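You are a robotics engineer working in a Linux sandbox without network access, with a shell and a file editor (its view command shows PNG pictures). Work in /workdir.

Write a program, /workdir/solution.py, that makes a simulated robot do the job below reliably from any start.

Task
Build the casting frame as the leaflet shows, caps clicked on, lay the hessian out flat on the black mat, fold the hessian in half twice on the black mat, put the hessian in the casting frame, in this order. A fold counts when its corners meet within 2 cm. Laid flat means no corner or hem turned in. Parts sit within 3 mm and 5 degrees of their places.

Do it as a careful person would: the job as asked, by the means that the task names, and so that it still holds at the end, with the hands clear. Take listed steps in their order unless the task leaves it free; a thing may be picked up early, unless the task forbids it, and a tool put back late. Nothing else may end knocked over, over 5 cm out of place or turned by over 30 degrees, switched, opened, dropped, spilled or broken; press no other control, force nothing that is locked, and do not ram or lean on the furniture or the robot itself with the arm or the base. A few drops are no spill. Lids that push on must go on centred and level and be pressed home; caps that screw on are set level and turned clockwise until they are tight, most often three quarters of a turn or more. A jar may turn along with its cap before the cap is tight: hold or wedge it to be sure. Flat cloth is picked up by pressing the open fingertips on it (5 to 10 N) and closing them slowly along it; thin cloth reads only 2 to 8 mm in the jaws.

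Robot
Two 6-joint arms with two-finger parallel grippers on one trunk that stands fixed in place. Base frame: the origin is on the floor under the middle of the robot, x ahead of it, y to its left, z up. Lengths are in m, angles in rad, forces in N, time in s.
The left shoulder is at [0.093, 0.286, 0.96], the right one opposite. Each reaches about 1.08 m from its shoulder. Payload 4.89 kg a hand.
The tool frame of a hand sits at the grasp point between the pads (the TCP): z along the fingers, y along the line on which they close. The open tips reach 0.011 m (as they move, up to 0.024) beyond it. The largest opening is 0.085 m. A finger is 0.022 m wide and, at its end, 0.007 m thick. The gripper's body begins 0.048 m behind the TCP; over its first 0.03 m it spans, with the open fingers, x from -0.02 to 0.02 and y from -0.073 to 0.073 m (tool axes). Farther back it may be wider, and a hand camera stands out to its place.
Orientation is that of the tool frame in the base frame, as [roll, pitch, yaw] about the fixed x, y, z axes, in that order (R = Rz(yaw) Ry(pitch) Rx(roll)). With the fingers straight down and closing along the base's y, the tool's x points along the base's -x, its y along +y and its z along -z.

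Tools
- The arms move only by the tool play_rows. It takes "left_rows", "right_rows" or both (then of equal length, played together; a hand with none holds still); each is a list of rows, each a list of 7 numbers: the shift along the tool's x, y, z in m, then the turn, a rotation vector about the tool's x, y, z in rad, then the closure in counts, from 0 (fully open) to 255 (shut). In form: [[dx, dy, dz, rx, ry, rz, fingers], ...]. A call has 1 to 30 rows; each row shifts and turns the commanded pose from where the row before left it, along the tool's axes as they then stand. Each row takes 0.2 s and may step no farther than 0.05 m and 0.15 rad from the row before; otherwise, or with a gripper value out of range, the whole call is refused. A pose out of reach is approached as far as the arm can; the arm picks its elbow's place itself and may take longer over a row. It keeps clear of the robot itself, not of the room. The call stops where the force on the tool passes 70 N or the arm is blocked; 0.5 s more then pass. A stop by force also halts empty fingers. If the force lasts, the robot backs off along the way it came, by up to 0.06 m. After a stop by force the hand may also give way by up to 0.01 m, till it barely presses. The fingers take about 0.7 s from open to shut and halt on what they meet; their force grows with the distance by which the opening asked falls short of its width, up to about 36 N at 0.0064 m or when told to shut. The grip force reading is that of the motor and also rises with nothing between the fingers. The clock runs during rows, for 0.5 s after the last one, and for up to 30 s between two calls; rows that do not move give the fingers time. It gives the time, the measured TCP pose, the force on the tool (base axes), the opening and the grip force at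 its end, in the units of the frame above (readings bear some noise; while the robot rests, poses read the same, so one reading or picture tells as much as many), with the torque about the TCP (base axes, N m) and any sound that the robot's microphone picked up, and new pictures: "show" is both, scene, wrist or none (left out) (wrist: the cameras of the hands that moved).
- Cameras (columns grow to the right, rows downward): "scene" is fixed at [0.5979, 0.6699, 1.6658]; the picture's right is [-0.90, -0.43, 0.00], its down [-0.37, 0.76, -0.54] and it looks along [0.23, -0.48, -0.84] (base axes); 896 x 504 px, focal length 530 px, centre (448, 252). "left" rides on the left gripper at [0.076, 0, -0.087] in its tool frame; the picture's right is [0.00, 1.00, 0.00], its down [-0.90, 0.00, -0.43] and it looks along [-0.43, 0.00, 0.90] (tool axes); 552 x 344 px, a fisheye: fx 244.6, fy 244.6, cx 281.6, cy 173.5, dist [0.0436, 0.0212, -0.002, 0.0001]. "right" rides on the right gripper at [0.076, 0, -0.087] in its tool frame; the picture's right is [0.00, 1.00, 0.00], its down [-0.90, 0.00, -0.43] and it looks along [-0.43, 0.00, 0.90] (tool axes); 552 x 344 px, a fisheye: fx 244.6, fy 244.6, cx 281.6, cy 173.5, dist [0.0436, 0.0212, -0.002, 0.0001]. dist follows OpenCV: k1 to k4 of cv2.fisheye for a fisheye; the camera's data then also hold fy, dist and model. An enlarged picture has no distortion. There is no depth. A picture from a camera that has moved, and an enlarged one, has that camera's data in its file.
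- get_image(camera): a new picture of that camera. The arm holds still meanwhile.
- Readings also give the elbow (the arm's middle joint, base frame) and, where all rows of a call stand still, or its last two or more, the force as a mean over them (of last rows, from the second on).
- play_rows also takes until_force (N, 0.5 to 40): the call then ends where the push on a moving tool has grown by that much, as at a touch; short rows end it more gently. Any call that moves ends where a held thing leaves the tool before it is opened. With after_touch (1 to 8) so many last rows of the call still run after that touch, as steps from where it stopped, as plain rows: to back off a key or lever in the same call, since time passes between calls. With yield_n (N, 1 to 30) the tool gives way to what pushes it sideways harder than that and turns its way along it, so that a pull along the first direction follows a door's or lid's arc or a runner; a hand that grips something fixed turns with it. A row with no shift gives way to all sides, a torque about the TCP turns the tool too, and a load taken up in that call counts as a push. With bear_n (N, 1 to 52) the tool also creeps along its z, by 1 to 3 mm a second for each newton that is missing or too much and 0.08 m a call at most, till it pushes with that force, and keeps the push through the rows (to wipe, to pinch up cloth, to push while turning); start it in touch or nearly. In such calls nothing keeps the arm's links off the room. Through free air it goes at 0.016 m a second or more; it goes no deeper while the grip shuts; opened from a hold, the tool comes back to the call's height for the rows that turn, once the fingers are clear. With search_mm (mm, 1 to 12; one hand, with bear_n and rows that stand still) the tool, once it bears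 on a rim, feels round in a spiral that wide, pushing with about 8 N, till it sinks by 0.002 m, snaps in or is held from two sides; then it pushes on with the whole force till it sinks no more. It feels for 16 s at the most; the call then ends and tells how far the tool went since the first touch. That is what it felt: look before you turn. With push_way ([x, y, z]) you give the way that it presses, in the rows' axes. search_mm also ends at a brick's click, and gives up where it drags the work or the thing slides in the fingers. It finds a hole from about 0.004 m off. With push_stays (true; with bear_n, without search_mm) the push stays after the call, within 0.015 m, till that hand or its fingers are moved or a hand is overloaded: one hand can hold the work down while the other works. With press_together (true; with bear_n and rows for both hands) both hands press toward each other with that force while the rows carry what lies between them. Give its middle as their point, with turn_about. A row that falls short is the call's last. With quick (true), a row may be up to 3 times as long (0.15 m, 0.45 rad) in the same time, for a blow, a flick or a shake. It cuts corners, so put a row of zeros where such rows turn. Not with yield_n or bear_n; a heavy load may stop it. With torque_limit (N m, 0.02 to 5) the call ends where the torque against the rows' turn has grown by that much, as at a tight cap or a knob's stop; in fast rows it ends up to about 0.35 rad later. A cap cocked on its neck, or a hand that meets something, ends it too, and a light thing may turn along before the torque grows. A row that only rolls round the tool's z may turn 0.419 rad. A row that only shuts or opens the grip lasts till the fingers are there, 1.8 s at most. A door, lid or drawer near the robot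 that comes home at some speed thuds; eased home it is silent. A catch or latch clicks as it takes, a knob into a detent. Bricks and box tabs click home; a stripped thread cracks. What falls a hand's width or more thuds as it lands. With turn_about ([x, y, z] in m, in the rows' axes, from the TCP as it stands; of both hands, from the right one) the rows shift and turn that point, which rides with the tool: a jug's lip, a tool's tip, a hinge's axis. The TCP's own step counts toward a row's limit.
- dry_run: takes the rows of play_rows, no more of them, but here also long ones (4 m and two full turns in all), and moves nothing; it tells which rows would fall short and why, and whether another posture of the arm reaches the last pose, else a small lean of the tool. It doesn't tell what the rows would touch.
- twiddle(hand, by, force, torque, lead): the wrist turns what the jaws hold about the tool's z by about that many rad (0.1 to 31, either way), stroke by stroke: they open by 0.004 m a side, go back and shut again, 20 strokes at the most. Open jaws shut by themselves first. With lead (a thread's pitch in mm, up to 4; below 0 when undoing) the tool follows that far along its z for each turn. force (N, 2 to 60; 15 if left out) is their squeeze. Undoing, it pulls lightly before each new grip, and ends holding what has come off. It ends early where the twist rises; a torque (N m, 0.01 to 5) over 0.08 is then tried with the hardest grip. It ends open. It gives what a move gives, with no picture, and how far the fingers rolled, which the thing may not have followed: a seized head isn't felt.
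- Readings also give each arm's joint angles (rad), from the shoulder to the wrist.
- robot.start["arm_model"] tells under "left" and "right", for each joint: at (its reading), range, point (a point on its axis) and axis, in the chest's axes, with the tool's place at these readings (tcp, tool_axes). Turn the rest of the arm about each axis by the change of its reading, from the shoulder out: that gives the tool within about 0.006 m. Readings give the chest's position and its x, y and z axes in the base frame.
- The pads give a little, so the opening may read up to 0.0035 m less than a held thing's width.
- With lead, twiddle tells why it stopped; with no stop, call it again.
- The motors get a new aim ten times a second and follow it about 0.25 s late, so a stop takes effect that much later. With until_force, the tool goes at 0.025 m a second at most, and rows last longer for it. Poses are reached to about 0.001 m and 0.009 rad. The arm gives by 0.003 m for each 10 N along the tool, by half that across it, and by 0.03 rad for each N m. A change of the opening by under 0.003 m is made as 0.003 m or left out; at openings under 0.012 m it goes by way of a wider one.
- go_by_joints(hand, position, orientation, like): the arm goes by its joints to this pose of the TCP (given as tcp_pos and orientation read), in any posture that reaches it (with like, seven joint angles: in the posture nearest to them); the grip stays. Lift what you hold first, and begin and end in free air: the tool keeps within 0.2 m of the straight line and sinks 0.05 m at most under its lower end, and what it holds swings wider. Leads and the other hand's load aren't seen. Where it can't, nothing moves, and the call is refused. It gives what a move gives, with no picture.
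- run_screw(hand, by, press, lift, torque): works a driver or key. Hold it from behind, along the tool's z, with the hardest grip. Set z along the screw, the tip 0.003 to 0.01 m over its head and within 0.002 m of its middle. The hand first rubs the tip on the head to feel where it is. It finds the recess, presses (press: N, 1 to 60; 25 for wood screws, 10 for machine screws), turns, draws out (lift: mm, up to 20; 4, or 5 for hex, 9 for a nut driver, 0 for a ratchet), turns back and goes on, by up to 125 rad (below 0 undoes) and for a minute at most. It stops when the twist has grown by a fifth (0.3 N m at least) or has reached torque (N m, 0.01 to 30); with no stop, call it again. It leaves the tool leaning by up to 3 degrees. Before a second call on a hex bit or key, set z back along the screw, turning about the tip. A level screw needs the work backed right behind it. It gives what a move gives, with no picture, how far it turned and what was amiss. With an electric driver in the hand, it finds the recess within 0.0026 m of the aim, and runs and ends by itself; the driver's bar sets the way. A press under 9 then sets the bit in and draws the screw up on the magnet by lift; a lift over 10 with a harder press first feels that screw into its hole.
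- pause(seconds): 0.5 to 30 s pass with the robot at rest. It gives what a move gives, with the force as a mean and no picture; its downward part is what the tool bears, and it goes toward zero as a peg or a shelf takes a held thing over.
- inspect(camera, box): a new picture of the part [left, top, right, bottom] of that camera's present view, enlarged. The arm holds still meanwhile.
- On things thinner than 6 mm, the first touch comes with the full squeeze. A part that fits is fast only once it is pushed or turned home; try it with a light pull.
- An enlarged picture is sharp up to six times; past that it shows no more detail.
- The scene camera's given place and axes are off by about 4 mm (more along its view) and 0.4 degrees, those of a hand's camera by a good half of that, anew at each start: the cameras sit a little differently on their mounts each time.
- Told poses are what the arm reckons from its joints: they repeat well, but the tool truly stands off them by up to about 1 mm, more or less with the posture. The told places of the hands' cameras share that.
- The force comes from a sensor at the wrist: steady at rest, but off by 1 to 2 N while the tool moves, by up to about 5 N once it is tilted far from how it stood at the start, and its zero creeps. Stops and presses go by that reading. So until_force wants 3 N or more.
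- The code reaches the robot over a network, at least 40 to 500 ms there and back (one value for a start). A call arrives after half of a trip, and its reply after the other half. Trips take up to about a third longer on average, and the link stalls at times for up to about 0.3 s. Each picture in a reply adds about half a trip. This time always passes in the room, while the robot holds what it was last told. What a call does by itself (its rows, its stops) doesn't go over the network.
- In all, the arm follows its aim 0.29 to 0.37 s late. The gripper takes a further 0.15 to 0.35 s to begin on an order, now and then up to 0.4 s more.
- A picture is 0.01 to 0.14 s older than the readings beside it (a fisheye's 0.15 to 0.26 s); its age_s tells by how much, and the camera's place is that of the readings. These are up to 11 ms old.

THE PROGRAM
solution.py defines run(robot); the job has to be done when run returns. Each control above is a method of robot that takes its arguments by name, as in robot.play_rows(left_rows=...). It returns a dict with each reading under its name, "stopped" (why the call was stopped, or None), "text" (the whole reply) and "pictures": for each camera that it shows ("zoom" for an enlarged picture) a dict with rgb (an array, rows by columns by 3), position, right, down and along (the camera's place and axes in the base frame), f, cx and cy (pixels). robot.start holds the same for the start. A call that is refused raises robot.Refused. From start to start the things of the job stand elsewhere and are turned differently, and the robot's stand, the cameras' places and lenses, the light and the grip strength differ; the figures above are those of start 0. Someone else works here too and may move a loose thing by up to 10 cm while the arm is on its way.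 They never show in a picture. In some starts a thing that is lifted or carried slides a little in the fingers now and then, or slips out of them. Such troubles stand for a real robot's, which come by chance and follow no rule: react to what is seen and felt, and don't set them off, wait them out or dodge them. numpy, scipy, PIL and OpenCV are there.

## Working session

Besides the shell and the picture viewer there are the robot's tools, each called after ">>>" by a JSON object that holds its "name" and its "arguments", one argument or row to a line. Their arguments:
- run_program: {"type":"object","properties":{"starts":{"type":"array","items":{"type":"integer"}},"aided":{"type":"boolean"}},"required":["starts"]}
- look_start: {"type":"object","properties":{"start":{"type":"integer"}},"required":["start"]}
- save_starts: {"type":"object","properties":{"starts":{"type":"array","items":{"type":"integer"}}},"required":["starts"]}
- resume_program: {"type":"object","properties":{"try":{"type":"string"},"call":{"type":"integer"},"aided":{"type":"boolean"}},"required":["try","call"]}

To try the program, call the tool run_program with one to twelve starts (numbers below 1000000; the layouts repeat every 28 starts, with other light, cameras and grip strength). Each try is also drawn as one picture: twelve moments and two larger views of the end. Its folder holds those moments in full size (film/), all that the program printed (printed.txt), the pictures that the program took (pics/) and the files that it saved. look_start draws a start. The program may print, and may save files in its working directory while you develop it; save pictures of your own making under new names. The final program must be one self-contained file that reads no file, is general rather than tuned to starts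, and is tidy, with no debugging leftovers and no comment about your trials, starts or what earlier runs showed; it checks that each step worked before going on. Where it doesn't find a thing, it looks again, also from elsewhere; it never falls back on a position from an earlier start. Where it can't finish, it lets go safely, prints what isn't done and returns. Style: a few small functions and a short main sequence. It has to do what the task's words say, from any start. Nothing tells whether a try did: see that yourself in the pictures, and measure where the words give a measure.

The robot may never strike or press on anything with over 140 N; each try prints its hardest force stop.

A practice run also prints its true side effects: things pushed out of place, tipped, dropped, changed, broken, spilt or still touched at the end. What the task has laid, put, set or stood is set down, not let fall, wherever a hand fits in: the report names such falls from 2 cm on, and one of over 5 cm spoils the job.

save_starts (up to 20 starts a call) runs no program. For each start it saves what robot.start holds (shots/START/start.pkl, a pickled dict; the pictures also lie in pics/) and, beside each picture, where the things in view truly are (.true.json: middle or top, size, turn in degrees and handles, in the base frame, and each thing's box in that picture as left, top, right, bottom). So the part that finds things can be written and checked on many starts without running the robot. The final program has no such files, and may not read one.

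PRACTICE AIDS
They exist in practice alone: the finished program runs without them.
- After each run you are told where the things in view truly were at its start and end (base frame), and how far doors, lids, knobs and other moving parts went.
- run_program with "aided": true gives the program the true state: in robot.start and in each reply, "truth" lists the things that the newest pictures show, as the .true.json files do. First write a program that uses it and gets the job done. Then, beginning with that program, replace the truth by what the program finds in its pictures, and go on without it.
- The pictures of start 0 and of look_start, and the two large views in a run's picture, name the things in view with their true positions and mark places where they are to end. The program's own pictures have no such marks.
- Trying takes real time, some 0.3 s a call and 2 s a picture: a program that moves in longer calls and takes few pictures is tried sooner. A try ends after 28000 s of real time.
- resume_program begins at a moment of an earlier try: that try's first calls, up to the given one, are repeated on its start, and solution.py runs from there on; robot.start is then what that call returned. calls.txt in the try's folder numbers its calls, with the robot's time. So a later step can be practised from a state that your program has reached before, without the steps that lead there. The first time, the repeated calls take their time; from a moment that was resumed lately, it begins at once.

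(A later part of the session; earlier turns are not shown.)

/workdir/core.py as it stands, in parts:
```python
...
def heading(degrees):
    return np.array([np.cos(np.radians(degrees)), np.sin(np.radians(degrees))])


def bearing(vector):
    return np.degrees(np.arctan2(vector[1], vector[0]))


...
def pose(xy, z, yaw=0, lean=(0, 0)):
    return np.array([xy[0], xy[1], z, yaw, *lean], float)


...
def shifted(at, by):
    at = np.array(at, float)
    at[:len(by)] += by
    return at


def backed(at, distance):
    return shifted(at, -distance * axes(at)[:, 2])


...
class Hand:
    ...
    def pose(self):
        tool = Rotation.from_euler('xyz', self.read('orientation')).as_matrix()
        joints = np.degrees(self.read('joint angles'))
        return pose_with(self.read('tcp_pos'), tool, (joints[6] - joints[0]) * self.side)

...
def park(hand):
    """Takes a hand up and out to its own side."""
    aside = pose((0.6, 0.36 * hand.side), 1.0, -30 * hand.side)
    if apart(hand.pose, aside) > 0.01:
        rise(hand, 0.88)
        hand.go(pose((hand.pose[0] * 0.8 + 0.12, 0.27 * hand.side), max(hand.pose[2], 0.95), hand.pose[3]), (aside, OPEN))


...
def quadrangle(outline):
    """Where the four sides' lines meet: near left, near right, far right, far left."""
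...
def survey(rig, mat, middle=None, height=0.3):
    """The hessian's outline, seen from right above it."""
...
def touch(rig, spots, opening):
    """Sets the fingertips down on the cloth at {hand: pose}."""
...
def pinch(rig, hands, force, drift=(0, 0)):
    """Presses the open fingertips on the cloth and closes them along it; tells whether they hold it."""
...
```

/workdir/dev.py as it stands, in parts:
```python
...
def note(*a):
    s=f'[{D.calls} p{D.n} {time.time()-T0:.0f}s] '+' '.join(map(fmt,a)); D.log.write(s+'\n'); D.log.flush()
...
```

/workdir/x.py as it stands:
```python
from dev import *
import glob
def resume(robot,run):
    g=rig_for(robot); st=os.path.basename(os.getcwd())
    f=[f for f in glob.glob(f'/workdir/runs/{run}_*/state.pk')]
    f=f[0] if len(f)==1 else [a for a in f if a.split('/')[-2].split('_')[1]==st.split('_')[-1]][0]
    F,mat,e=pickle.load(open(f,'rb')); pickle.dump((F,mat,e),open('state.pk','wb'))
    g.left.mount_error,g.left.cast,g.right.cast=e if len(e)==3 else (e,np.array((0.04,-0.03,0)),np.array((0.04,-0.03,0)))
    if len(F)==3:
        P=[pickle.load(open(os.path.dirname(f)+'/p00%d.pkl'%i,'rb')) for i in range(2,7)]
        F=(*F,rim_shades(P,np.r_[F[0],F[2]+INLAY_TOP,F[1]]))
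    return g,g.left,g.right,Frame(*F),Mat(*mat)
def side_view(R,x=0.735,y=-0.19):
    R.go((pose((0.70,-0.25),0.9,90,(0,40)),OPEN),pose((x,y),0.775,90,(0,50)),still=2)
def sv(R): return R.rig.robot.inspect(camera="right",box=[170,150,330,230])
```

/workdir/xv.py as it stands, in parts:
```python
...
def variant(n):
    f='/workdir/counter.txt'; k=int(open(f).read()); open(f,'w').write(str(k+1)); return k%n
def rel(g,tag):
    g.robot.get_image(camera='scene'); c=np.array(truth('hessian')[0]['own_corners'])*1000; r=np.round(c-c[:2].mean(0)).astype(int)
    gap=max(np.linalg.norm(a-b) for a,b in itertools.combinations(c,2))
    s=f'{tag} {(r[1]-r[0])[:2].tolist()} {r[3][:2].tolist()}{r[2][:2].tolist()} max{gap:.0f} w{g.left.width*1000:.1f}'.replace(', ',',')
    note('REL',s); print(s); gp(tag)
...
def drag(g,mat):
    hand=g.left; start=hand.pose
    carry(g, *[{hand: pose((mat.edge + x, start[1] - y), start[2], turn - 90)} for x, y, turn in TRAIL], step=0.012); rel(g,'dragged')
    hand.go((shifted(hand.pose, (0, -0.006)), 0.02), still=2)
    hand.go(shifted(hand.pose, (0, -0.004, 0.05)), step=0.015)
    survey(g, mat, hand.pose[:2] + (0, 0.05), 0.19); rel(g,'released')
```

```bash
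cd /workdir; cat src/c_frame.py
```

```text
# ---------------------------------------------------------------- building the frame

LOOKOUTS = [pose((0.84, 0.22), 1.12, 0, (8, 0)), pose((0.70, 0.38), 1.10), pose((0.74, 0.0), 1.10),
            pose((0.78, 0.50), 1.08, -90), pose((0.80, 0.15), 1.05, -130)]
TRAVEL = 0.13           # height of the TCP over the table on the way
REACH = 1.12            # from an arm's root to the farthest thing that it takes
TRIES = 5
GIVE = np.array([0.00012, 0.00012, 0, 0, 0, 1.2])       # how far a hand yields for each N and N m


def rise(hand, z):
    if hand.pose[2] < z:
        hand.shift(0, 0, z - hand.pose[2])


def park(hand):
    """Takes a hand up and out to its own side."""
    aside = pose((0.6, 0.36 * hand.side), 1.0, -30 * hand.side)
    if apart(hand.pose, aside) > 0.01:
        rise(hand, 0.88)
        hand.go(pose((hand.pose[0] * 0.8 + 0.12, 0.27 * hand.side), max(hand.pose[2], 0.95), hand.pose[3]), (aside, OPEN))


def search(hand, see, what, lookouts=LOOKOUTS):
    """Looks from one place after another till see(picture) gives something."""
    for lookout in lookouts:
        hand.go((lookout, OPEN), still=1)
        found = see(hand.look(172, 172))
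        if len(found):
            return found
    raise Unseen(f'no {what} is to be seen')


def camera_over(point, z, yaw, tilt=0):
    """The pose from which the upper middle of the hand's picture falls on a point."""
    at = pose(point, z, yaw, -tilt * heading(yaw))
    camera, gaze = at[:3] + axes(at) @ CAMERA, axes(at) @ (-0.26, 0, 0.97)
    return shifted(at, (point[:3] - camera - gaze * (point[2] - camera[2]) / gaze[2])[:2])


def find_frame(hand, z=0.76):
    """Measures the base from several sides; the same pictures tell how the camera sits on the hand."""
    def see(picture):
        outline = inlay_outline(picture, z)
        return [] if outline is None else inlay_guess(picture, outline, z)
    for _ in range(TRIES):
        guess, views = search(hand, see, 'base', LOOKOUTS[1:]), []
        for yaw, height, tilt in ((60, 0.19, 12), (0, 0.17, 0), (-40, 0.24, -10), (-90, 0.19, 8), (-150, 0.17, 0)):
            hand.go(camera_over(guess, z + height, yaw, tilt), still=2)
            picture = hand.look(130, 130)
            views += [(picture, outline) for outline in [inlay_outline(picture, z)] if outline is not None]
        if len(views) >= 4:
            inlay, error, misfit = fit_inlay(views, guess)
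            note('frame', inlay, error * 1000, misfit)
            if misfit < 0.0012:
                hand.mount_error += error
                return Frame(inlay[:2], inlay[3], inlay[2] - INLAY_TOP, rim_shades([picture for picture, _ in views], inlay))
    raise Stuck('the base could not be measured')


def on_frame(frame, x, y, height):
    return np.r_[frame.centre, frame.table] + spin(frame.yaw) @ (x, y, height)


def inset(points, frame):
    """How far points lie within the inlay's edges; below zero outside it."""
    return (INLAY - np.abs((np.asarray(points)[..., :2] - frame.centre) @ spin(frame.yaw)[:2, :2])).min(-1)


def loose(things, hand, frame):
    """Those of the things that are off the base and within the hand's reach, the nearest first."""
    return sorted((thing for thing in things if inset(thing, frame) < -0.03 and apart(thing, hand.root) < REACH), key=lambda thing: thing[0])


def close_in(hand, see, thing, lookout):
    """Looks at a thing from nearby till it is seen where it was expected; gives it, or None."""
    for _ in range(TRIES):
        hand.go(*lookout(thing), still=2)
        seen = see(hand.look())
        if not seen:
            return None
        before, thing = thing, min(seen, key=lambda other: apart(other, thing))
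        note('closer', thing)
        if apart(thing, before) < 0.008:
            return thing
    return None


def grasp(hand, at, opening, width):
    """Goes along the fingers to a pose and shuts them on a part; tells whether it is in the jaws."""
    hand.go((backed(at, 0.06), opening))
    hand.settle(backed(at, 0.032))
    if not hand.feel(at, 6):
        hand.grip(0, jaw=0.004)
        note('gripped', hand)
        if hand.holds(width):
            return True
        hand.grip(opening, jaw=0.004)
    hand.go(backed(at, 0.075))
    return False


def set_down(hand, at, table):
    """Lowers the held part onto the table and lets go."""
    rise(hand, table + TRAVEL)
    hand.go(shifted(at, (0, 0, hand.pose[2] - at[2])), shifted(at, (0, 0, 0.05)), step=0.03)
    hand.feel(shifted(at, (0, 0, -0.015)), 8)
    note('set down', hand)
    hand.grip(hand.width + 0.02, jaw=0.004)
    rise(hand, table + TRAVEL)


def staging(frame, offset, height):
    """The pose for standing a fence beyond the base, where an upright hand reaches it."""
    across = nearest(frame.yaw + 90, -60)
    return pose(on_frame(frame, 0.172, 0, 0)[:2] - offset * heading(across), frame.table + height, across)


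def lift_clear(hand, stray, frame):
    """Takes a fence however it lies and lays it down in the open; tells whether the jaws got it."""
    at = pose(stray, frame.table + TIP, nearest(stray[2], -60))
    hand.go((shifted(at, (0, 0, 0.14)), 0.052), shifted(at, (0, 0, 0.09)), still=1)
    hand.feel(at)
    hand.shift(0, 0, 0.003)
    hand.grip(0, jaw=0.004)
    note('lift clear', hand)
    held = hand.width > THICK / 2
    if not held:
        hand.grip(0.052)
    hand.shift(0, 0, 0.1, step=0.015)
    if held:
        set_down(hand, staging(frame, 0, TIP), frame.table)
    return held


def drag_clear(hand, stray, frame):
    """Presses the open fingertips on a fence and draws it into the open."""
    def pressing(middle, yaw):
        at = hand.reachable(pose(middle[:2] + 0.012 * unit(middle[:2] - hand.root[:2]), frame.table + THICK + 0.02, yaw), 0.01)
        return backed(pose(middle[:2] + 0.0005 * at[4:], frame.table + THICK, yaw, at[4:]), 0.016)
    start, goal = pressing(stray, nearest(stray[2] - 90, 0)), pressing(staging(frame, 0, 0), frame.yaw)
    hand.go((shifted(start, (0, 0, 0.11)), 0.07), shifted(start, (0, 0, 0.05)), still=1)
    hand.feel(shifted(start, (0, 0, -0.015)))
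    note('pressing', hand)
    hand.go(shifted(goal, (0, 0, hand.pose[2] - start[2])), step=0.005, turn=2, bear_n=5, still=1)
    note('dragged', hand)
    rise(hand, frame.table + TRAVEL)


def hand_over(rig, frame):
    """Passes a fence that the left hand holds on its side to the right hand, which stands it beside the base."""
    left, right = rig.left, rig.right
    spot = on_frame(frame, -0.01, -0.168, TALL)
    middle = spot + (0, 0, 0.075)
    giving = backed(pose(middle[:2] + (0.04, 0), middle[2], 0, (0, -45)), 0.014)
    taking = backed(pose(middle[:2] - (0.03, 0), middle[2], 0, (0, 45)), 0.018)
    rise(left, frame.table + TRAVEL)
    left.go(shifted(giving, (0, 0, 0.03)), giving, step=0.03, still=1)
    right.go((backed(taking, 0.2), 0.05))
    taken = left.holds(TALL) and grasp(right, taking, 0.05, THICK)
    G(rig, 'handover'); note('handover', left, right)
    if taken:
        left.grip(0.06, jaw=0.006)
        left.go(backed(giving, 0.08), shifted(backed(giving, 0.08), (0, 0.12, 0.06)))
        if right.holds(THICK):
            set_down(right, pose(spot[:2] - (0.03, 0), spot[2], 0), frame.table)
    park(right)
    if left.holds(TALL):
        set_down(left, pose(spot[:2] + (0.04, 0), frame.table + TIP, 0), frame.table)


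def stand_up(rig, kind, frame, fitted):
    """Does the next thing toward standing up a fence that has fallen; fitted: (place, yaw) of those on their pins."""
    def see(picture):
        def is_fitted(stray, place, yaw):
            ends = stray[:2] + np.outer((-0.08, 0.08), heading(stray[2]))
            seen_at = on_plane(picture, project(picture, place), frame.table + TALL)
            return np.abs((ends - seen_at[:2]) @ heading(yaw + 90)).max() < 0.016
        return [stray for stray in see_strays(picture, kind, frame)
                if apart(stray, hand.root) < REACH and not any(is_fitted(stray, *seat) for seat in fitted)]
    hand = rig.left
    stray = search(hand, see, kind.name)[0]
    hand.go(camera_over(np.r_[stray[:2], frame.table], frame.table + 0.2, nearest(stray[2], -10)), still=2)
    picture = hand.look()
    stray = next((other for other in see(picture) if apart(other, stray) < 0.03), stray)
    lying = on_its_side(picture, kind, stray, frame.table)
    note('stray', stray, lying, [(t['centre'], t['yaw'], t['tilt']) for t in truth(kind.name)])
    if lying is not None:
        stray, at = lying, pose(lying[:2] + 0.04 * heading(lying[2]), frame.table + TIP, nearest(lying[2], 0, 360))
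        if hand.slack(at) > 0.008 and abs(at[3]) < 135:
            hand.go(shifted(at, (0, 0, 0.12)))
            if grasp(hand, at, TALL + 0.014, TALL):
                return hand_over(rig, frame)
    if hand.slack(pose(stray, frame.table + TIP)) < 0.008 or not lift_clear(hand, stray, frame):
        drag_clear(hand, stray, frame)


def fence_grip(hand, fence, kind, table):
    """How far from its middle a fence is taken, and the pose and opening, tipped over it as far as the reach needs."""
    for offset, most in ((kind.hole - CAMERA[0], 30), (0.06, 60)):
        top = fence[:2] - offset * heading(fence[2])
        outward = heading(fence[2] + 90) * np.sign(heading(fence[2] + 90) @ (top - hand.root[:2]))
        for tilt in range(most):
            cos, sin = heading(tilt)
            depth = 0.022 * cos ** 2
            excess = (depth + THICK / 2 * sin) * sin / cos
            at = pose(top, table + TALL, fence[2], tilt * outward)
            at = backed(shifted(at, -excess / 2 * np.r_[cos * outward, sin]), TIP - depth)
            if hand.slack(at) > 0.009:
                return offset, at, THICK * cos + excess + 0.008
    raise Stuck(f'a {kind.name} is out of reach')


def take_fence(hand, kind, frame):
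    """Takes the nearest standing fence of a kind; gives how far from its middle, or None if that failed."""
    def see(picture):
        return loose(see_fences(picture, kind, frame), hand, frame)
    def over(fence):
        hover = backed(fence_grip(hand, fence, kind, frame.table)[1], 0.075)
        return shifted(hover, (0, 0, max(0, frame.table + TRAVEL - hover[2]))), hover
    fence = close_in(hand, see, search(hand, see, kind.name)[0], over)
    if fence is None:
        return None
    offset, at, opening = fence_grip(hand, fence, kind, frame.table)
    return offset if grasp(hand, at, opening, THICK) else None


def fence_in_hand(hand, kind, offset):
    """How far the held fence's middle lies from the TCP along the fence; None if it is not seen there."""
    at, turn = hand.pose, axes(hand.pose) @ np.diag([-1.0, 1, -1])
    move, steps = fit_fence(hand.look(100, 100), kind, at[:3] + turn @ (offset, 0, -0.003), turn, (0.02, 0.0015, 0.01, 0, 0, 0))
    _, ends, holes = np.linalg.norm(steps, axis=-1)
    note('in hand', move[:3] * 1000, np.linalg.norm(steps, axis=-1).ravel(), hand.width, [(t['centre'], t['tilt']) for t in truth(kind.name)])
    return offset + move[0] if hand.holds(THICK) and ends.max() > 0.45 and holes.max() > 0.2 else None


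def jiggle(hand, radius, **options):
    """Spirals out round the hand's place and comes back."""
    at = hand.pose
    hand.go(*[shifted(at, min(1, angle / 450) * radius * heading(angle)) for angle in range(90, 811, 45)], at, still=2, **options)


def thread(hand, kind, entry, floor, outward):
    """Lowers the held fence over its pins step by step, yielding sideways.

    An end that catches on a pin's top is jiggled onto it; one that catches lower down is drawn off the other fence.
    """
    hand.go(None, still=3)
    free, jiggles, shifts = hand.load, 0, 0
    for _ in range(100):
        load, at = hand.load - free, hand.pose
        pitching = load[3:5] @ heading(at[3] + 90)
        note('thread', hand)
        if at[2] < floor or not hand.holds(THICK) or max(jiggles, shifts) > 8:
            break
        if np.hypot(*load[:2]) > 3 or abs(load[5]) > 0.2:
            hand.shift(*(load * GIVE)[[0, 1, 2, 5]], still=2)
        elif load[2] < 2.5 and abs(pitching) < 0.16:
            hand.shift(0, 0, -0.0018, still=2)
        elif at[2] > entry - 0.006:
            jiggle(hand, 0.0018 + 0.0003 * jiggles)
            jiggles += 1
            note('caught')
        elif kind is LONG:
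            break
        else:
            aside = 0.0012 * np.sign(pitching) * heading(at[3]) + 0.0006 * outward
            hand.go(shifted(at, (0, 0, 0.002)), shifted(at, (*aside, 0.002)), still=2)
            shifts += 1
            note('caught low')


def lower_on_pin(hand, home, force):
    """Presses down toward a pose, jiggling where that is not reached; tells whether it was."""
    for radius in (0.002, 0.002, 0.003, 0.004, None):
        hand.feel(shifted(home, (0, 0, -0.012)), force)
        note('down', hand, home[:4])
        if hand.pose[2] < home[2] + 0.003:
            return True
        if radius:
            jiggle(hand, radius, bear_n=6)
            note('jiggled', hand)
    return False


def press_home(hand, kind, place, yaw):
    """Presses both ends of a fence down with the shut fingertips; tells whether they lie at their height."""
    heights = []
    for end in (1, -1):
        at = pose(place[:2] + end * (kind.hole - 0.03) * heading(yaw), place[2] + TIP, yaw)
        hand.go((shifted(at, (0, 0, 0.035)), 0), shifted(at, (0, 0, 0.02)))
        lower_on_pin(hand, at, 15)
        heights.append(hand.pose[2] - at[2])
        rise(hand, at[2] + 0.035)
    note('pressed home', np.array(heights) * 1000, [(t['centre'], t['tilt']) for t in truth(kind.name)])
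    return np.abs(heights).max() < 0.004


def seat_fence(hand, kind, offset, place, yaw, frame):
    """Lowers the held fence onto its two pins, its top's middle to a place; tells whether it is on them."""
    hand.go(pose(place[:2] - offset * heading(yaw), frame.table + TRAVEL, yaw), still=2, step=0.03)
    offset = fence_in_hand(hand, kind, offset)
    if offset is None:
        return False
    home = pose(place[:2] - offset * heading(yaw), place[2] + 0.002, yaw)
    entry, outward = home[2] + PIN_TOP - BASE_TOP - TALL / 2 + kind.tongue, unit(place[:2] - frame.centre)
    hand.settle(shifted(home, (0, 0, entry + 0.008 - home[2])))
    thread(hand, kind, entry, home[2] + 0.005, outward)
    if hand.pose[2] > entry - 0.006 or not hand.holds(THICK):
        return False
    hand.feel(shifted(hand.pose, (0, 0, -0.012)), 6)
    hand.shift(*0.0022 * outward, still=1)
    note('home', hand, home[:4])
    hand.grip(0.032, jaw=0.005)
    rise(hand, place[2] + 0.07)
    if not any(press_home(hand, kind, place, yaw) for _ in range(3)):
        raise Stuck(f'a {kind.name} is jammed on its pins')
    rise(hand, frame.table + TRAVEL)
    return True


def fit_a_fence(rig, kind, place, yaw, frame, fitted):
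    """Brings a fence onto its pins; one that can only be taken with a leaning hand is first stood nearer."""
    hand = rig.left
    for _ in range(3 * TRIES):
        try:
            offset = take_fence(hand, kind, frame)
        except Unseen:
            stand_up(rig, kind, frame, fitted)
            continue
        if offset is None:
            continue
        spot, lean = hand.pose, np.hypot(*hand.pose[4:])
        rise(hand, frame.table + TRAVEL)
        if lean < 28 and hand.holds(THICK) and seat_fence(hand, kind, offset, place, yaw, frame):
            return
        if hand.holds(THICK):
            set_down(hand, spot if lean < 28 else staging(frame, offset, TALL), frame.table)
        else:
            note('LOST', truth(kind.name))
    raise Stuck(f'a {kind.name} would not go on its pins')


def pins(frame):
    """Where the middles of the four caps belong."""
    return [on_frame(frame, x * LONG.hole, y * SHORT.hole, BASE_TOP + TALL + CAP / 2) for x in (1, -1) for y in (-1, 1)]


def cap_grip(cap, caps, frame):
    """The pose at which the fingers, coming down beside a cap, stay clearest of the other caps and the frame."""
    def room(aside, yaw):
        fingers = [cap[:2] + side * out * heading(yaw + 90) + (aside + along) * heading(yaw)
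                   for side in (-1, 1) for out in (0.016, 0.028) for along in (-0.011, 0, 0.011)]
        to_frame = inset(fingers, frame) if inset(cap, frame) > 0 else -0.033 - inset(fingers, frame)
        clear = min([0.008, *to_frame] + [apart(fingers, other).min() - CAP / 2 for other in caps if apart(other, cap) > 0.012])
        return clear - 1e-5 * abs(yaw + 90) - 0.7 * abs(aside)
    aside, yaw = max(itertools.product((0, -0.004, 0.004), frame.yaw + np.arange(-135, 45, 15)), key=lambda grip: room(*grip))
    return pose(cap[:2] + aside * heading(yaw), cap[2] - CAP / 2 + 0.004 + TIP, yaw)


def take_cap(hand, frame, edge):
    """Takes a loose cap from the table or from between the fences; gives the way from its middle to the TCP, or None."""
    def see(picture):
        def seen_at(points, height):
            return on_plane(picture, project(picture, points), frame.table + height + CAP / 2)
        seen = [cap for cap in see_caps(picture, frame.table + CAP / 2)
                if apart(cap, seen_at(pins(frame), 0)).min() > 0.012 and cap[0] > edge]
        caps[:] = [cap for cap in (seen_at(cap, INLAY_TOP) for cap in seen) if inset(cap, frame) > 0] + loose(seen, hand, frame)
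        return caps
    def over(cap):
        at = cap_grip(cap, caps, frame)
        return [shifted(at, (*0.05 * heading(at[3]), 0.0825))]
    caps = []
    cap = close_in(hand, see, search(hand, see, 'loose cap', LOOKOUTS[1:] + LOOKOUTS[:1])[0], over)
    if cap is not None:
        at = cap_grip(cap, caps, frame)
        if grasp(hand, at, CAP + 0.012, CAP):
            return at[:3] - cap
    return None


def fit_a_cap(hand, pin, frame, edge):
    for _ in range(2 * TRIES):
        offset = take_cap(hand, frame, edge)
        if offset is None:
            continue
        spot = hand.pose
        rise(hand, frame.table + 0.11)
        home = np.r_[pin + offset, spot[3], 0, 0]
        hand.go(shifted(home, (0, 0, 0.03)), step=0.03)
        hand.settle(shifted(home, (0, 0, 0.018)))
        note('cap above', hand, [(t['centre'], t['tilt']) for t in truth('pin cap')])
        hand.rig.sounds.clear()
        if hand.holds(CAP) and lower_on_pin(hand, home, 18) and 'snap' in hand.rig.sounds:
            hand.grip(0.03, jaw=0.005)
            rise(hand, frame.table + 0.11)
            return
        note('CAP FAILED', hand, hand.rig.sounds)
        if hand.holds(CAP):
            set_down(hand, spot, frame.table)
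    raise Stuck('a cap would not click on')


def bare_pins(hand, frame):
    """The pins on which no cap is seen, from whichever side."""
    bare = pins(frame)
    for yaw in (0, -90, 60):
        if bare:
            hand.go((camera_over(on_frame(frame, 0, 0, TALL), frame.table + 0.24, yaw), OPEN), still=2)
            caps = see_caps(hand.look(140, 140), bare[0][2])
            bare = [pin for pin in bare if all(apart(cap, pin) > 0.006 for cap in caps)]
            note('bare', len(bare))
    return bare


def build_frame(rig, frame, edge):
    hand = rig.left
    for kind, x, y, yaw in ((LONG, 0, SHORT.hole, frame.yaw), (SHORT, LONG.hole, 0, nearest(frame.yaw + 90, -60))):
        seats = [(on_frame(frame, side * x, side * y, BASE_TOP + TALL), yaw) for side in (-1, 1)]
        for done, seat in enumerate(seats):
            fit_a_fence(rig, kind, *seat, frame, seats[:done])
    bare = pins(frame)
    for _ in range(TRIES):
        for pin in bare:
            fit_a_cap(hand, pin, frame, edge)
        bare = bare_pins(hand, frame)
        if not bare:
            return
    raise Stuck('a cap will not stay on')
```

```bash
cd /workdir; grep -h "pressed\|pinch L" runs/115_start*/log.txt | cut -c1-150 | awk '{print}' | tail -50; echo 0 > counter.txt
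cat > solution.py <<'EOF'
import sys; sys.path.insert(0,'/workdir')
from xv import *
V=[Grip(0.021,0.014,10,10,0.006),Grip(0.021,0.016,25,6,0.004),Grip(0.019,0.02,40,5,0.0)]
def run(robot):
    g,L,R,F,mat=resume(robot,'115')
    grip=V[variant(len(V))]; print(grip)
    c=quadrangle(survey(g,mat,np.array((0.775,-0.035)),0.19)); rel(g,'fold2')
    fold, inward = c[:2].mean(0), bearing(c[0] - c[1]) - 90
    L.go(pose(fold, mat.z + 0.14, inward - 90))
    side_view(R,0.735,-0.2)
    def s(t): sv(R); note(t,L)
    way, opening = heading(inward), grip.inside + grip.outside
    at = pose(fold + way * (grip.inside - opening / 2), mat.z + 0.001+opening/2*heading(grip.tilt)[1], inward-90, grip.tilt * way)
    touch(g, {L: (backed(at, TIP))}, opening/heading(grip.tilt)[0]); s('touch')
    L.go(None,still=5,bear_n=grip.force); s('borne')
    if grip.draw: L.go(shifted(L.pose, grip.draw * way), step=0.002, still=1, bear_n=grip.force)
    s('drawn')
    pinch(g,[L],grip.force,way*opening/2); s('shut')
    rel(g,'pinched'); park(R); drag(g,mat)
EOF
```

```text
[34 p10 130s] pinch L[ 0.7246 -0.0388  0.7679][-100.4   -0.3    0.2] F[-0.5, 0.0, 0.5] T[0.0, -0.05, 0.0] w=0.0023
[73 p13 360s] pinch L[ 0.666  -0.0334  0.7678][ 2.   0.1 -0.4] F[1.3, -2.0, 2.2] T[0.0, 0.01, 0.01] w=0.0023 R[ 0.8873 -0.0248  0.7673][1.8 0.1 0.1] F
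[101 p16 544s] pressed L[ 0.7359 -0.0232  0.7569][-2.2  0.2 -0.1] F[-2.5, 1.6, 9.7] T[0.16, 0.05, 0.03] w=0.0872
[111 p17 591s] pinch L[ 0.7363 -0.0372  0.7723][-91.8  10.   -0.3] F[-0.4, 0.1, 0.4] T[0.02, 0.04, -0.02] w=0.0044
[34 p10 127s] pinch L[ 0.722  -0.0386  0.7685][-101.3   -0.3   -0.1] F[-0.8, -0.9, 1.3] T[0.04, 0.01, 0.01] w=0.0028
[74 p13 385s] pinch L[ 0.6642 -0.0437  0.7689][ 1.2  0.4 -0.3] F[0.2, -0.3, 1.0] T[0.05, 0.02, 0.01] w=0.0028 R[ 0.8887 -0.0377  0.7677][1.3 0.5 0.5] 
[102 p16 575s] pressed L[ 0.7274 -0.0223  0.7593][ 2.8 -0.1  0.2] F[-2.8, 1.3, 11.2] T[0.2, 0.06, -0.05] w=0.0858
[112 p17 614s] pinch L[ 0.7303 -0.0348  0.7717][-89.4   9.9   0.2] F[-0.6, -0.1, 0.5] T[0.01, 0.01, -0.01] w=0.0049
[34 p10 119s] pinch L[ 0.7251 -0.0391  0.7687][-102.6   -0.    -0.1] F[-0.5, 0.0, 0.0] T[-0.01, -0.05, 0.0] w=0.0029
[60 p12 326s] pinch L[0.8001 0.114  0.7708][-148.    -0.1    0.2] F[-0.4, 0.8, 1.3] T[0.01, -0.02, 0.01] w=0.008
[89 p15 562s] pinch L[0.6592 0.0873 0.7736][26.1 -0.   0.4] F[-0.1, 3.3, 5.6] T[0.07, -0.01, 0.0] w=0.0084
[134 p19 809s] pinch L[0.6714 0.0783 0.769 ][-132.8   -0.     0. ] F[-0.8, 0.0, 0.8] T[-0.01, -0.1, 0.01] w=0.0008
[139 p19 834s] pinch L[0.6681 0.0814 0.7687][-133.3    1.7   -1.4] F[0.0, 0.5, 1.4] T[-0.05, 0.02, 0.0] w=0.0021
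[34 p10 125s] pinch L[ 0.7238 -0.0382  0.7677][-102.9   -0.     0. ] F[-1.0, 0.5, 1.6] T[-0.03, -0.09, 0.03] w=0.0023
[73 p13 384s] pinch L[ 0.6635 -0.0267  0.7679][2.2 0.4 0.1] F[0.3, -0.5, 1.4] T[-0.04, 0.03, 0.01] w=0.0026 R[ 0.8856 -0.0182  0.7676][2.1 0.7 0.6] F[
[107 p17 583s] pressed L[ 0.735  -0.0179  0.7559][-2.1  0.4  0.1] F[-3.3, 1.7, 11.2] T[0.1, -0.08, 0.08] w=0.0865
[117 p18 624s] pinch L[ 0.7339 -0.0332  0.7714][-92.5   9.7  -0.4] F[-1.3, 0.3, 1.7] T[-0.08, -0.01, -0.01] w=0.004
[34 p10 119s] pinch L[ 0.7232 -0.0392  0.7688][-101.2   -0.2    0.1] F[-0.1, -0.3, 0.8] T[0.04, 0.01, 0.01] w=0.0023
[77 p15 372s] pinch L[ 0.6605 -0.0486  0.7683][-4.7 -0.3 -0.3] F[0.4, -0.3, 1.4] T[-0.08, 0.02, -0.01] w=0.0027 R[ 0.8793 -0.0655  0.7674][-4.3  0.1 -
[105 p18 536s] pressed L[ 0.7326 -0.018   0.7565][4.9 0.2 0.2] F[-1.3, 1.4, 10.6] T[0.22, 0.08, 0.06] w=0.087
[115 p19 572s] pinch L[ 0.7367 -0.0338  0.7732][-88.3   9.9   0.3] F[-0.4, 0.0, 1.1] T[-0.03, 0.01, -0.01] w=0.002
[125 p20 617s] pinch L[ 0.7469 -0.0287  0.7706][-78.1   9.6   2.1] F[-0.4, -0.1, 1.2] T[-0.02, 0.02, -0.02] w=0.0023
[135 p21 658s] pinch L[ 0.758  -0.0198  0.7718][-77.4   9.6   2.4] F[-0.2, 0.2, 1.3] T[-0.03, 0.04, 0.01] w=0.002
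[34 p10 129s] pinch L[ 0.7237 -0.0395  0.7674][-101.2   -0.3   -0.1] F[-1.6, -1.1, 0.6] T[0.1, -0.07, -0.01] w=0.0024
[74 p13 354s] pinch L[ 0.6617 -0.0328  0.7675][ 1.7 -0.2 -0.1] F[0.6, -0.7, 0.7] T[0.07, 0.06, -0.01] w=0.0024 R[ 0.8844 -0.0256  0.7687][ 1.7  0.5 -0
[102 p16 527s] pressed L[ 0.7315 -0.0248  0.7565][ 2.9 -0.1 -0. ] F[-1.6, 1.4, 8.9] T[-0.06, 0.1, 0.04] w=0.0872
[112 p17 570s] pinch L[ 0.7317 -0.0355  0.7709][-88.1   9.6   0.5] F[-1.2, -1.3, 0.1] T[0.18, -0.08, 0.02] w=0.0053
[34 p10 114s] pinch L[ 0.7236 -0.04    0.768 ][-101.8    0.1   -0.1] F[-0.4, -0.1, 0.0] T[0.02, -0.04, -0.01] w=0.0025
[73 p13 381s] pinch L[ 0.6469 -0.0216  0.7676][2.1 0.3 0.3] F[1.0, -1.7, 2.6] T[-0.08, 0.04, 0.01] w=0.0025 R[ 0.8697 -0.0118  0.7679][2.2 0.3 0.2] F[
[101 p16 557s] pressed L[ 0.7295 -0.0227  0.7578][ 1.1 -0.5  0.2] F[-2.2, 1.2, 11.0] T[0.04, 0.1, -0.02] w=0.0865
[111 p17 599s] pinch L[ 0.732  -0.0337  0.7697][-90.5   9.9  -0.1] F[-0.7, 0.1, 0.0] T[-0.02, -0.01, -0.02] w=0.0059
[34 p10 129s] pinch L[ 0.7224 -0.04    0.7677][-100.1    0.4    0.2] F[-0.5, 0.0, 0.9] T[-0.01, 0.03, -0.02] w=0.0023
[73 p13 389s] pinch L[ 0.6647 -0.0508  0.7675][ 2.4 -0.   0.1] F[0.7, 1.9, 2.5] T[0.05, 0.0, -0.02] w=0.0023 R[ 0.8861 -0.0409  0.7677][2.5 0.3 0.1] F
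[106 p17 590s] pressed L[ 0.7229 -0.0276  0.759 ][1.1 0.2 0.2] F[-2.1, 1.0, 11.4] T[0.26, 0.11, -0.03] w=0.0857
[116 p18 638s] pinch L[ 0.7279 -0.0378  0.77  ][-88.3   9.7   0.1] F[-0.5, -0.2, 1.7] T[0.04, 0.04, -0.02] w=0.0052
```

>>> {"name": "resume_program", "arguments": {
  "try": "115_start116",
  "call": 106
}}

```text
start 116: the program crashed; ended at 233 s after 4 calls; force stops 0; side effects: none; picture: runs/117_start116/film.png
truly, at the start (base frame, m): long fence middle [0.937, 0.266, 0.759], turned -89.0 degrees; short fence middle [0.994, 0.053, 0.758], turned -89.0 degrees; long fence middle [1.011, 0.34, 0.758], turned -80.0 degrees; short fence middle [1.046, 0.035, 0.758], turned -92.0 degrees; pin cap middle [0.717, 0.454, 0.749], turned 26.0 degrees; pin cap middle [0.734, 0.499, 0.749], turned -10.0 degrees; pin cap middle [0.688, 0.491, 0.749], turned -3.0 degrees; pin cap middle [0.872, 0.452, 0.749], turned 25.0 degrees; hessian middle [0.782, -0.016, 0.759], its own corners [[0.764, 0.093, 0.743], [0.796, -0.004, 0.743], [0.867, -0.114, 0.743], [0.679, -0.031, 0.743]], 35% lying open; black mat top [0.785, -0.015, 0.742], turned -90.0 degrees; casting frame top [0.77, 0.305, 0.761], turned -90.0 degrees; red peg middle [0.79, -0.26, 0.748], turned -95.0 degrees
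truly, at the end (base frame, m): long fence middle [0.937, 0.266, 0.759], turned -89.0 degrees; short fence middle [0.994, 0.053, 0.758], turned -89.0 degrees; long fence middle [1.011, 0.34, 0.758], turned -80.0 degrees; short fence middle [1.046, 0.035, 0.758], turned -92.0 degrees; pin cap middle [0.717, 0.454, 0.749], turned 26.0 degrees; pin cap middle [0.734, 0.499, 0.749], turned -10.0 degrees; pin cap middle [0.688, 0.491, 0.749], turned -3.0 degrees; pin cap middle [0.872, 0.452, 0.749], turned 25.0 degrees; hessian middle [0.782, -0.033, 0.747], its own corners [[0.842, 0.025, 0.744], [0.844, 0.02, 0.743], [0.845, 0.027, 0.755], [0.848, 0.028, 0.749]], 26% lying open; black mat top [0.785, -0.015, 0.742], turned -90.0 degrees; casting frame top [0.77, 0.305, 0.761], turned -90.0 degrees; red peg middle [0.79, -0.26, 0.748], turned -95.0 degrees; yellow peg middle [0.85, -0.26, 0.748], turned -86.0 degrees; blue tin middle [1.03, -0.17, 0.757], turned -90.0 degrees; grey t-shirt middle [0.894, -0.53, 0.742], its own corners (two of the hem, then the upper outer ends) [[0.634, -0.712, 0.742], [0.634, -0.348, 0.743], [1.021, -0.255, 0.743], [1.021, -0.805, 0.743]], the middle of its top edge [1.118, -0.53, 0.742], 100% lying open
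Grip(inside=0.021, outside=0.014, tilt=10, force=10, draw=0.006)
Traceback (most recent call last):
  File "solution.py", line 7, in run
    c=quadrangle(survey(g,mat,np.array((0.775,-0.035)),0.19)); rel(g,'fold2')
                                                               ~~~^^^^^^^^^^^
  File "/workdir/xv.py", line 5, in rel
    g.robot.get_image(camera='scene'); c=np.array(truth('hessian')[0]['own_corners'])*1000; r=np.round(c-c[:2].mean(0)).astype(int)
                                                  ~~~~~~~~~~~~~~~~^^^
IndexError: list index out of range
```

>>> {"name": "resume_program", "arguments": {
  "try": "115_start116",
  "call": 106
}}

```text
start 116: the program crashed; ended at 233 s after 4 calls; force stops 0; side effects: none; picture: runs/118_start116/film.png
truly, at the start (base frame, m): long fence middle [0.937, 0.266, 0.759], turned -89.0 degrees; short fence middle [0.994, 0.053, 0.758], turned -89.0 degrees; long fence middle [1.011, 0.34, 0.758], turned -80.0 degrees; short fence middle [1.046, 0.035, 0.758], turned -92.0 degrees; pin cap middle [0.717, 0.454, 0.749], turned 26.0 degrees; pin cap middle [0.734, 0.499, 0.749], turned -10.0 degrees; pin cap middle [0.688, 0.491, 0.749], turned -3.0 degrees; pin cap middle [0.872, 0.452, 0.749], turned 25.0 degrees; hessian middle [0.782, -0.016, 0.759], its own corners [[0.764, 0.093, 0.743], [0.796, -0.004, 0.743], [0.867, -0.114, 0.743], [0.679, -0.031, 0.743]], 35% lying open; black mat top [0.785, -0.015, 0.742], turned -90.0 degrees; casting frame top [0.77, 0.305, 0.761], turned -90.0 degrees; red peg middle [0.79, -0.26, 0.748], turned -95.0 degrees
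truly, at the end (base frame, m): long fence middle [0.937, 0.266, 0.759], turned -89.0 degrees; short fence middle [0.994, 0.053, 0.758], turned -89.0 degrees; long fence middle [1.011, 0.34, 0.758], turned -80.0 degrees; short fence middle [1.046, 0.035, 0.758], turned -92.0 degrees; pin cap middle [0.717, 0.454, 0.749], turned 26.0 degrees; pin cap middle [0.734, 0.499, 0.749], turned -10.0 degrees; pin cap middle [0.688, 0.491, 0.749], turned -3.0 degrees; pin cap middle [0.872, 0.452, 0.749], turned 25.0 degrees; hessian middle [0.782, -0.033, 0.747], its own corners [[0.842, 0.025, 0.744], [0.844, 0.02, 0.743], [0.845, 0.027, 0.755], [0.848, 0.028, 0.749]], 26% lying open; black mat top [0.785, -0.015, 0.742], turned -90.0 degrees; casting frame top [0.77, 0.305, 0.761], turned -90.0 degrees; red peg middle [0.79, -0.26, 0.748], turned -95.0 degrees; yellow peg middle [0.85, -0.26, 0.748], turned -86.0 degrees; blue tin middle [1.03, -0.17, 0.757], turned -90.0 degrees; grey t-shirt middle [0.894, -0.53, 0.742], its own corners (two of the hem, then the upper outer ends) [[0.634, -0.712, 0.742], [0.634, -0.348, 0.743], [1.021, -0.255, 0.743], [1.021, -0.805, 0.743]], the middle of its top edge [1.118, -0.53, 0.742], 100% lying open
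Grip(inside=0.021, outside=0.016, tilt=25, force=6, draw=0.004)
Traceback (most recent call last):
  File "solution.py", line 7, in run
    c=quadrangle(survey(g,mat,np.array((0.775,-0.035)),0.19)); rel(g,'fold2')
                                                               ~~~^^^^^^^^^^^
  File "/workdir/xv.py", line 5, in rel
    g.robot.get_image(camera='scene'); c=np.array(truth('hessian')[0]['own_corners'])*1000; r=np.round(c-c[:2].mean(0)).astype(int)
                                                  ~~~~~~~~~~~~~~~~^^^
IndexError: list index out of range
```

>>> {"name": "resume_program", "arguments": {
  "try": "115_start116",
  "call": 106
}}

```text
start 116: the program crashed; ended at 233 s after 4 calls; force stops 0; side effects: none; picture: runs/119_start116/film.png
truly, at the start (base frame, m): long fence middle [0.937, 0.266, 0.759], turned -89.0 degrees; short fence middle [0.994, 0.053, 0.758], turned -89.0 degrees; long fence middle [1.011, 0.34, 0.758], turned -80.0 degrees; short fence middle [1.046, 0.035, 0.758], turned -92.0 degrees; pin cap middle [0.717, 0.454, 0.749], turned 26.0 degrees; pin cap middle [0.734, 0.499, 0.749], turned -10.0 degrees; pin cap middle [0.688, 0.491, 0.749], turned -3.0 degrees; pin cap middle [0.872, 0.452, 0.749], turned 25.0 degrees; hessian middle [0.782, -0.016, 0.759], its own corners [[0.764, 0.093, 0.743], [0.796, -0.004, 0.743], [0.867, -0.114, 0.743], [0.679, -0.031, 0.743]], 35% lying open; black mat top [0.785, -0.015, 0.742], turned -90.0 degrees; casting frame top [0.77, 0.305, 0.761], turned -90.0 degrees; red peg middle [0.79, -0.26, 0.748], turned -95.0 degrees
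truly, at the end (base frame, m): long fence middle [0.937, 0.266, 0.759], turned -89.0 degrees; short fence middle [0.994, 0.053, 0.758], turned -89.0 degrees; long fence middle [1.011, 0.34, 0.758], turned -80.0 degrees; short fence middle [1.046, 0.035, 0.758], turned -92.0 degrees; pin cap middle [0.717, 0.454, 0.749], turned 26.0 degrees; pin cap middle [0.734, 0.499, 0.749], turned -10.0 degrees; pin cap middle [0.688, 0.491, 0.749], turned -3.0 degrees; pin cap middle [0.872, 0.452, 0.749], turned 25.0 degrees; hessian middle [0.782, -0.033, 0.747], its own corners [[0.842, 0.025, 0.744], [0.844, 0.02, 0.743], [0.845, 0.027, 0.755], [0.848, 0.028, 0.749]], 26% lying open; black mat top [0.785, -0.015, 0.742], turned -90.0 degrees; casting frame top [0.77, 0.305, 0.761], turned -90.0 degrees; red peg middle [0.79, -0.26, 0.748], turned -95.0 degrees; yellow peg middle [0.85, -0.26, 0.748], turned -86.0 degrees; blue tin middle [1.03, -0.17, 0.757], turned -90.0 degrees; grey t-shirt middle [0.894, -0.53, 0.742], its own corners (two of the hem, then the upper outer ends) [[0.634, -0.712, 0.742], [0.634, -0.348, 0.743], [1.021, -0.255, 0.743], [1.021, -0.805, 0.743]], the middle of its top edge [1.118, -0.53, 0.742], 100% lying open
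Grip(inside=0.019, outside=0.02, tilt=40, force=5, draw=0.0)
Traceback (most recent call last):
  File "solution.py", line 7, in run
    c=quadrangle(survey(g,mat,np.array((0.775,-0.035)),0.19)); rel(g,'fold2')
                                                               ~~~^^^^^^^^^^^
  File "/workdir/xv.py", line 5, in rel
    g.robot.get_image(camera='scene'); c=np.array(truth('hessian')[0]['own_corners'])*1000; r=np.round(c-c[:2].mean(0)).astype(int)
                                                  ~~~~~~~~~~~~~~~~^^^
IndexError: list index out of range
```

>>> {"name": "resume_program", "arguments": {
  "try": "115_start116",
  "call": 106,
  "aided": true
}}

```text
start 116: the program ran to its end; ended at 272 s after 27 calls; force stops 0; side effects: none; picture: runs/120_start116/film.png
truly, at the start (base frame, m): long fence middle [0.937, 0.266, 0.759], turned -89.0 degrees; short fence middle [0.994, 0.053, 0.758], turned -89.0 degrees; long fence middle [1.011, 0.34, 0.758], turned -80.0 degrees; short fence middle [1.046, 0.035, 0.758], turned -92.0 degrees; pin cap middle [0.717, 0.454, 0.749], turned 26.0 degrees; pin cap middle [0.734, 0.499, 0.749], turned -10.0 degrees; pin cap middle [0.688, 0.491, 0.749], turned -3.0 degrees; pin cap middle [0.872, 0.452, 0.749], turned 25.0 degrees; hessian middle [0.782, -0.016, 0.759], its own corners [[0.764, 0.093, 0.743], [0.796, -0.004, 0.743], [0.867, -0.114, 0.743], [0.679, -0.031, 0.743]], 35% lying open; black mat top [0.785, -0.015, 0.742], turned -90.0 degrees; casting frame top [0.77, 0.305, 0.761], turned -90.0 degrees; red peg middle [0.79, -0.26, 0.748], turned -95.0 degrees
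truly, at the end (base frame, m): long fence middle [0.937, 0.266, 0.759], turned -89.0 degrees; short fence middle [0.994, 0.053, 0.758], turned -89.0 degrees; long fence middle [1.011, 0.34, 0.758], turned -80.0 degrees; short fence middle [1.046, 0.035, 0.758], turned -92.0 degrees; pin cap middle [0.717, 0.454, 0.749], turned 26.0 degrees; pin cap middle [0.734, 0.499, 0.749], turned -10.0 degrees; pin cap middle [0.688, 0.491, 0.749], turned -3.0 degrees; pin cap middle [0.872, 0.452, 0.749], turned 25.0 degrees; hessian middle [0.634, -0.174, 0.746], its own corners [[0.585, -0.101, 0.742], [0.587, -0.105, 0.741], [0.578, -0.113, 0.753], [0.583, -0.101, 0.749]], 26% lying open; black mat top [0.785, -0.015, 0.742], turned -90.0 degrees; casting frame top [0.77, 0.305, 0.761], turned -90.0 degrees; red peg middle [0.79, -0.26, 0.748], turned -95.0 degrees; yellow peg middle [0.85, -0.26, 0.748], turned -86.0 degrees; grey t-shirt middle [0.894, -0.53, 0.742], its own corners (two of the hem, then the upper outer ends) [[0.634, -0.712, 0.742], [0.634, -0.348, 0.743], [1.021, -0.255, 0.743], [1.021, -0.805, 0.743]], the middle of its top edge [1.118, -0.53, 0.742], 100% lying open; blue tin middle [1.03, -0.17, 0.757], turned -90.0 degrees
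Grip(inside=0.021, outside=0.014, tilt=10, force=10, draw=0.006)
fold2 [2,-4] [5,6][2,4] max14 w85.0
pinched [-4,-4] [9,4][8,4] max17 w2.0
dragged [2,-4] [-3,2][-7,-8] max16 w2.0
released [2,-4] [-3,2][-8,-10] max18 w84.2
```

>>> {"name": "resume_program", "arguments": {
  "try": "115_start116",
  "call": 106,
  "aided": true
}}

```text
start 116: the program ran to its end; ended at 271 s after 27 calls; force stops 0; side effects: none; picture: runs/121_start116/film.png
truly, at the start (base frame, m): long fence middle [0.937, 0.266, 0.759], turned -89.0 degrees; short fence middle [0.994, 0.053, 0.758], turned -89.0 degrees; long fence middle [1.011, 0.34, 0.758], turned -80.0 degrees; short fence middle [1.046, 0.035, 0.758], turned -92.0 degrees; pin cap middle [0.717, 0.454, 0.749], turned 26.0 degrees; pin cap middle [0.734, 0.499, 0.749], turned -10.0 degrees; pin cap middle [0.688, 0.491, 0.749], turned -3.0 degrees; pin cap middle [0.872, 0.452, 0.749], turned 25.0 degrees; hessian middle [0.782, -0.016, 0.759], its own corners [[0.764, 0.093, 0.743], [0.796, -0.004, 0.743], [0.867, -0.114, 0.743], [0.679, -0.031, 0.743]], 35% lying open; black mat top [0.785, -0.015, 0.742], turned -90.0 degrees; casting frame top [0.77, 0.305, 0.761], turned -90.0 degrees; red peg middle [0.79, -0.26, 0.748], turned -95.0 degrees
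truly, at the end (base frame, m): long fence middle [0.937, 0.266, 0.759], turned -89.0 degrees; short fence middle [0.994, 0.053, 0.758], turned -89.0 degrees; long fence middle [1.011, 0.34, 0.758], turned -80.0 degrees; short fence middle [1.046, 0.035, 0.758], turned -92.0 degrees; pin cap middle [0.717, 0.454, 0.749], turned 26.0 degrees; pin cap middle [0.734, 0.499, 0.749], turned -10.0 degrees; pin cap middle [0.688, 0.491, 0.749], turned -3.0 degrees; pin cap middle [0.872, 0.452, 0.749], turned 25.0 degrees; hessian middle [0.631, -0.174, 0.746], its own corners [[0.58, -0.107, 0.74], [0.585, -0.106, 0.74], [0.575, -0.11, 0.752], [0.578, -0.102, 0.747]], 27% lying open; black mat top [0.785, -0.015, 0.742], turned -90.0 degrees; casting frame top [0.77, 0.305, 0.761], turned -90.0 degrees; red peg middle [0.79, -0.26, 0.748], turned -95.0 degrees; yellow peg middle [0.85, -0.26, 0.748], turned -86.0 degrees; grey t-shirt middle [0.894, -0.53, 0.742], its own corners (two of the hem, then the upper outer ends) [[0.634, -0.712, 0.742], [0.634, -0.348, 0.743], [1.021, -0.255, 0.743], [1.021, -0.805, 0.743]], the middle of its top edge [1.118, -0.53, 0.742], 100% lying open; blue tin middle [1.03, -0.17, 0.757], turned -90.0 degrees
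Grip(inside=0.021, outside=0.016, tilt=25, force=6, draw=0.004)
fold2 [2,-4] [5,6][2,4] max14 w85.0
pinched [0,-4] [8,5][4,5] max14 w2.0
dragged [4,0] [-4,4][-6,-6] max17 w2.0
released [4,0] [-4,4][-8,-4] max16 w85.0
```

>>> {"name": "resume_program", "arguments": {
  "try": "115_start116",
  "call": 106,
  "aided": true
}}

```text
start 116: the program ran to its end; ended at 270 s after 26 calls; force stops 0; side effects: none; picture: runs/122_start116/film.png
truly, at the start (base frame, m): long fence middle [0.937, 0.266, 0.759], turned -89.0 degrees; short fence middle [0.994, 0.053, 0.758], turned -89.0 degrees; long fence middle [1.011, 0.34, 0.758], turned -80.0 degrees; short fence middle [1.046, 0.035, 0.758], turned -92.0 degrees; pin cap middle [0.717, 0.454, 0.749], turned 26.0 degrees; pin cap middle [0.734, 0.499, 0.749], turned -10.0 degrees; pin cap middle [0.688, 0.491, 0.749], turned -3.0 degrees; pin cap middle [0.872, 0.452, 0.749], turned 25.0 degrees; hessian middle [0.782, -0.016, 0.759], its own corners [[0.764, 0.093, 0.743], [0.796, -0.004, 0.743], [0.867, -0.114, 0.743], [0.679, -0.031, 0.743]], 35% lying open; black mat top [0.785, -0.015, 0.742], turned -90.0 degrees; casting frame top [0.77, 0.305, 0.761], turned -90.0 degrees; red peg middle [0.79, -0.26, 0.748], turned -95.0 degrees
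truly, at the end (base frame, m): long fence middle [0.937, 0.266, 0.759], turned -89.0 degrees; short fence middle [0.994, 0.053, 0.758], turned -89.0 degrees; long fence middle [1.011, 0.34, 0.758], turned -80.0 degrees; short fence middle [1.046, 0.035, 0.758], turned -92.0 degrees; pin cap middle [0.717, 0.454, 0.749], turned 26.0 degrees; pin cap middle [0.734, 0.499, 0.749], turned -10.0 degrees; pin cap middle [0.688, 0.491, 0.749], turned -3.0 degrees; pin cap middle [0.872, 0.452, 0.749], turned 25.0 degrees; hessian middle [0.634, -0.176, 0.746], its own corners [[0.584, -0.108, 0.741], [0.589, -0.106, 0.741], [0.572, -0.118, 0.751], [0.581, -0.104, 0.748]], 28% lying open; black mat top [0.785, -0.015, 0.742], turned -90.0 degrees; casting frame top [0.77, 0.305, 0.761], turned -90.0 degrees; red peg middle [0.79, -0.26, 0.748], turned -95.0 degrees; yellow peg middle [0.85, -0.26, 0.748], turned -86.0 degrees; grey t-shirt middle [0.894, -0.53, 0.742], its own corners (two of the hem, then the upper outer ends) [[0.634, -0.712, 0.742], [0.634, -0.348, 0.743], [1.021, -0.255, 0.743], [1.021, -0.805, 0.743]], the middle of its top edge [1.118, -0.53, 0.742], 100% lying open; blue tin middle [1.03, -0.17, 0.757], turned -90.0 degrees
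Grip(inside=0.019, outside=0.02, tilt=40, force=5, draw=0.0)
fold2 [2,-4] [5,6][2,4] max14 w85.0
pinched [0,-4] [6,6][2,6] max15 w2.0
dragged [4,0] [-4,2][-14,-12] max24 w2.0
released [4,2] [-6,3][-14,-11] max23 w85.0
```

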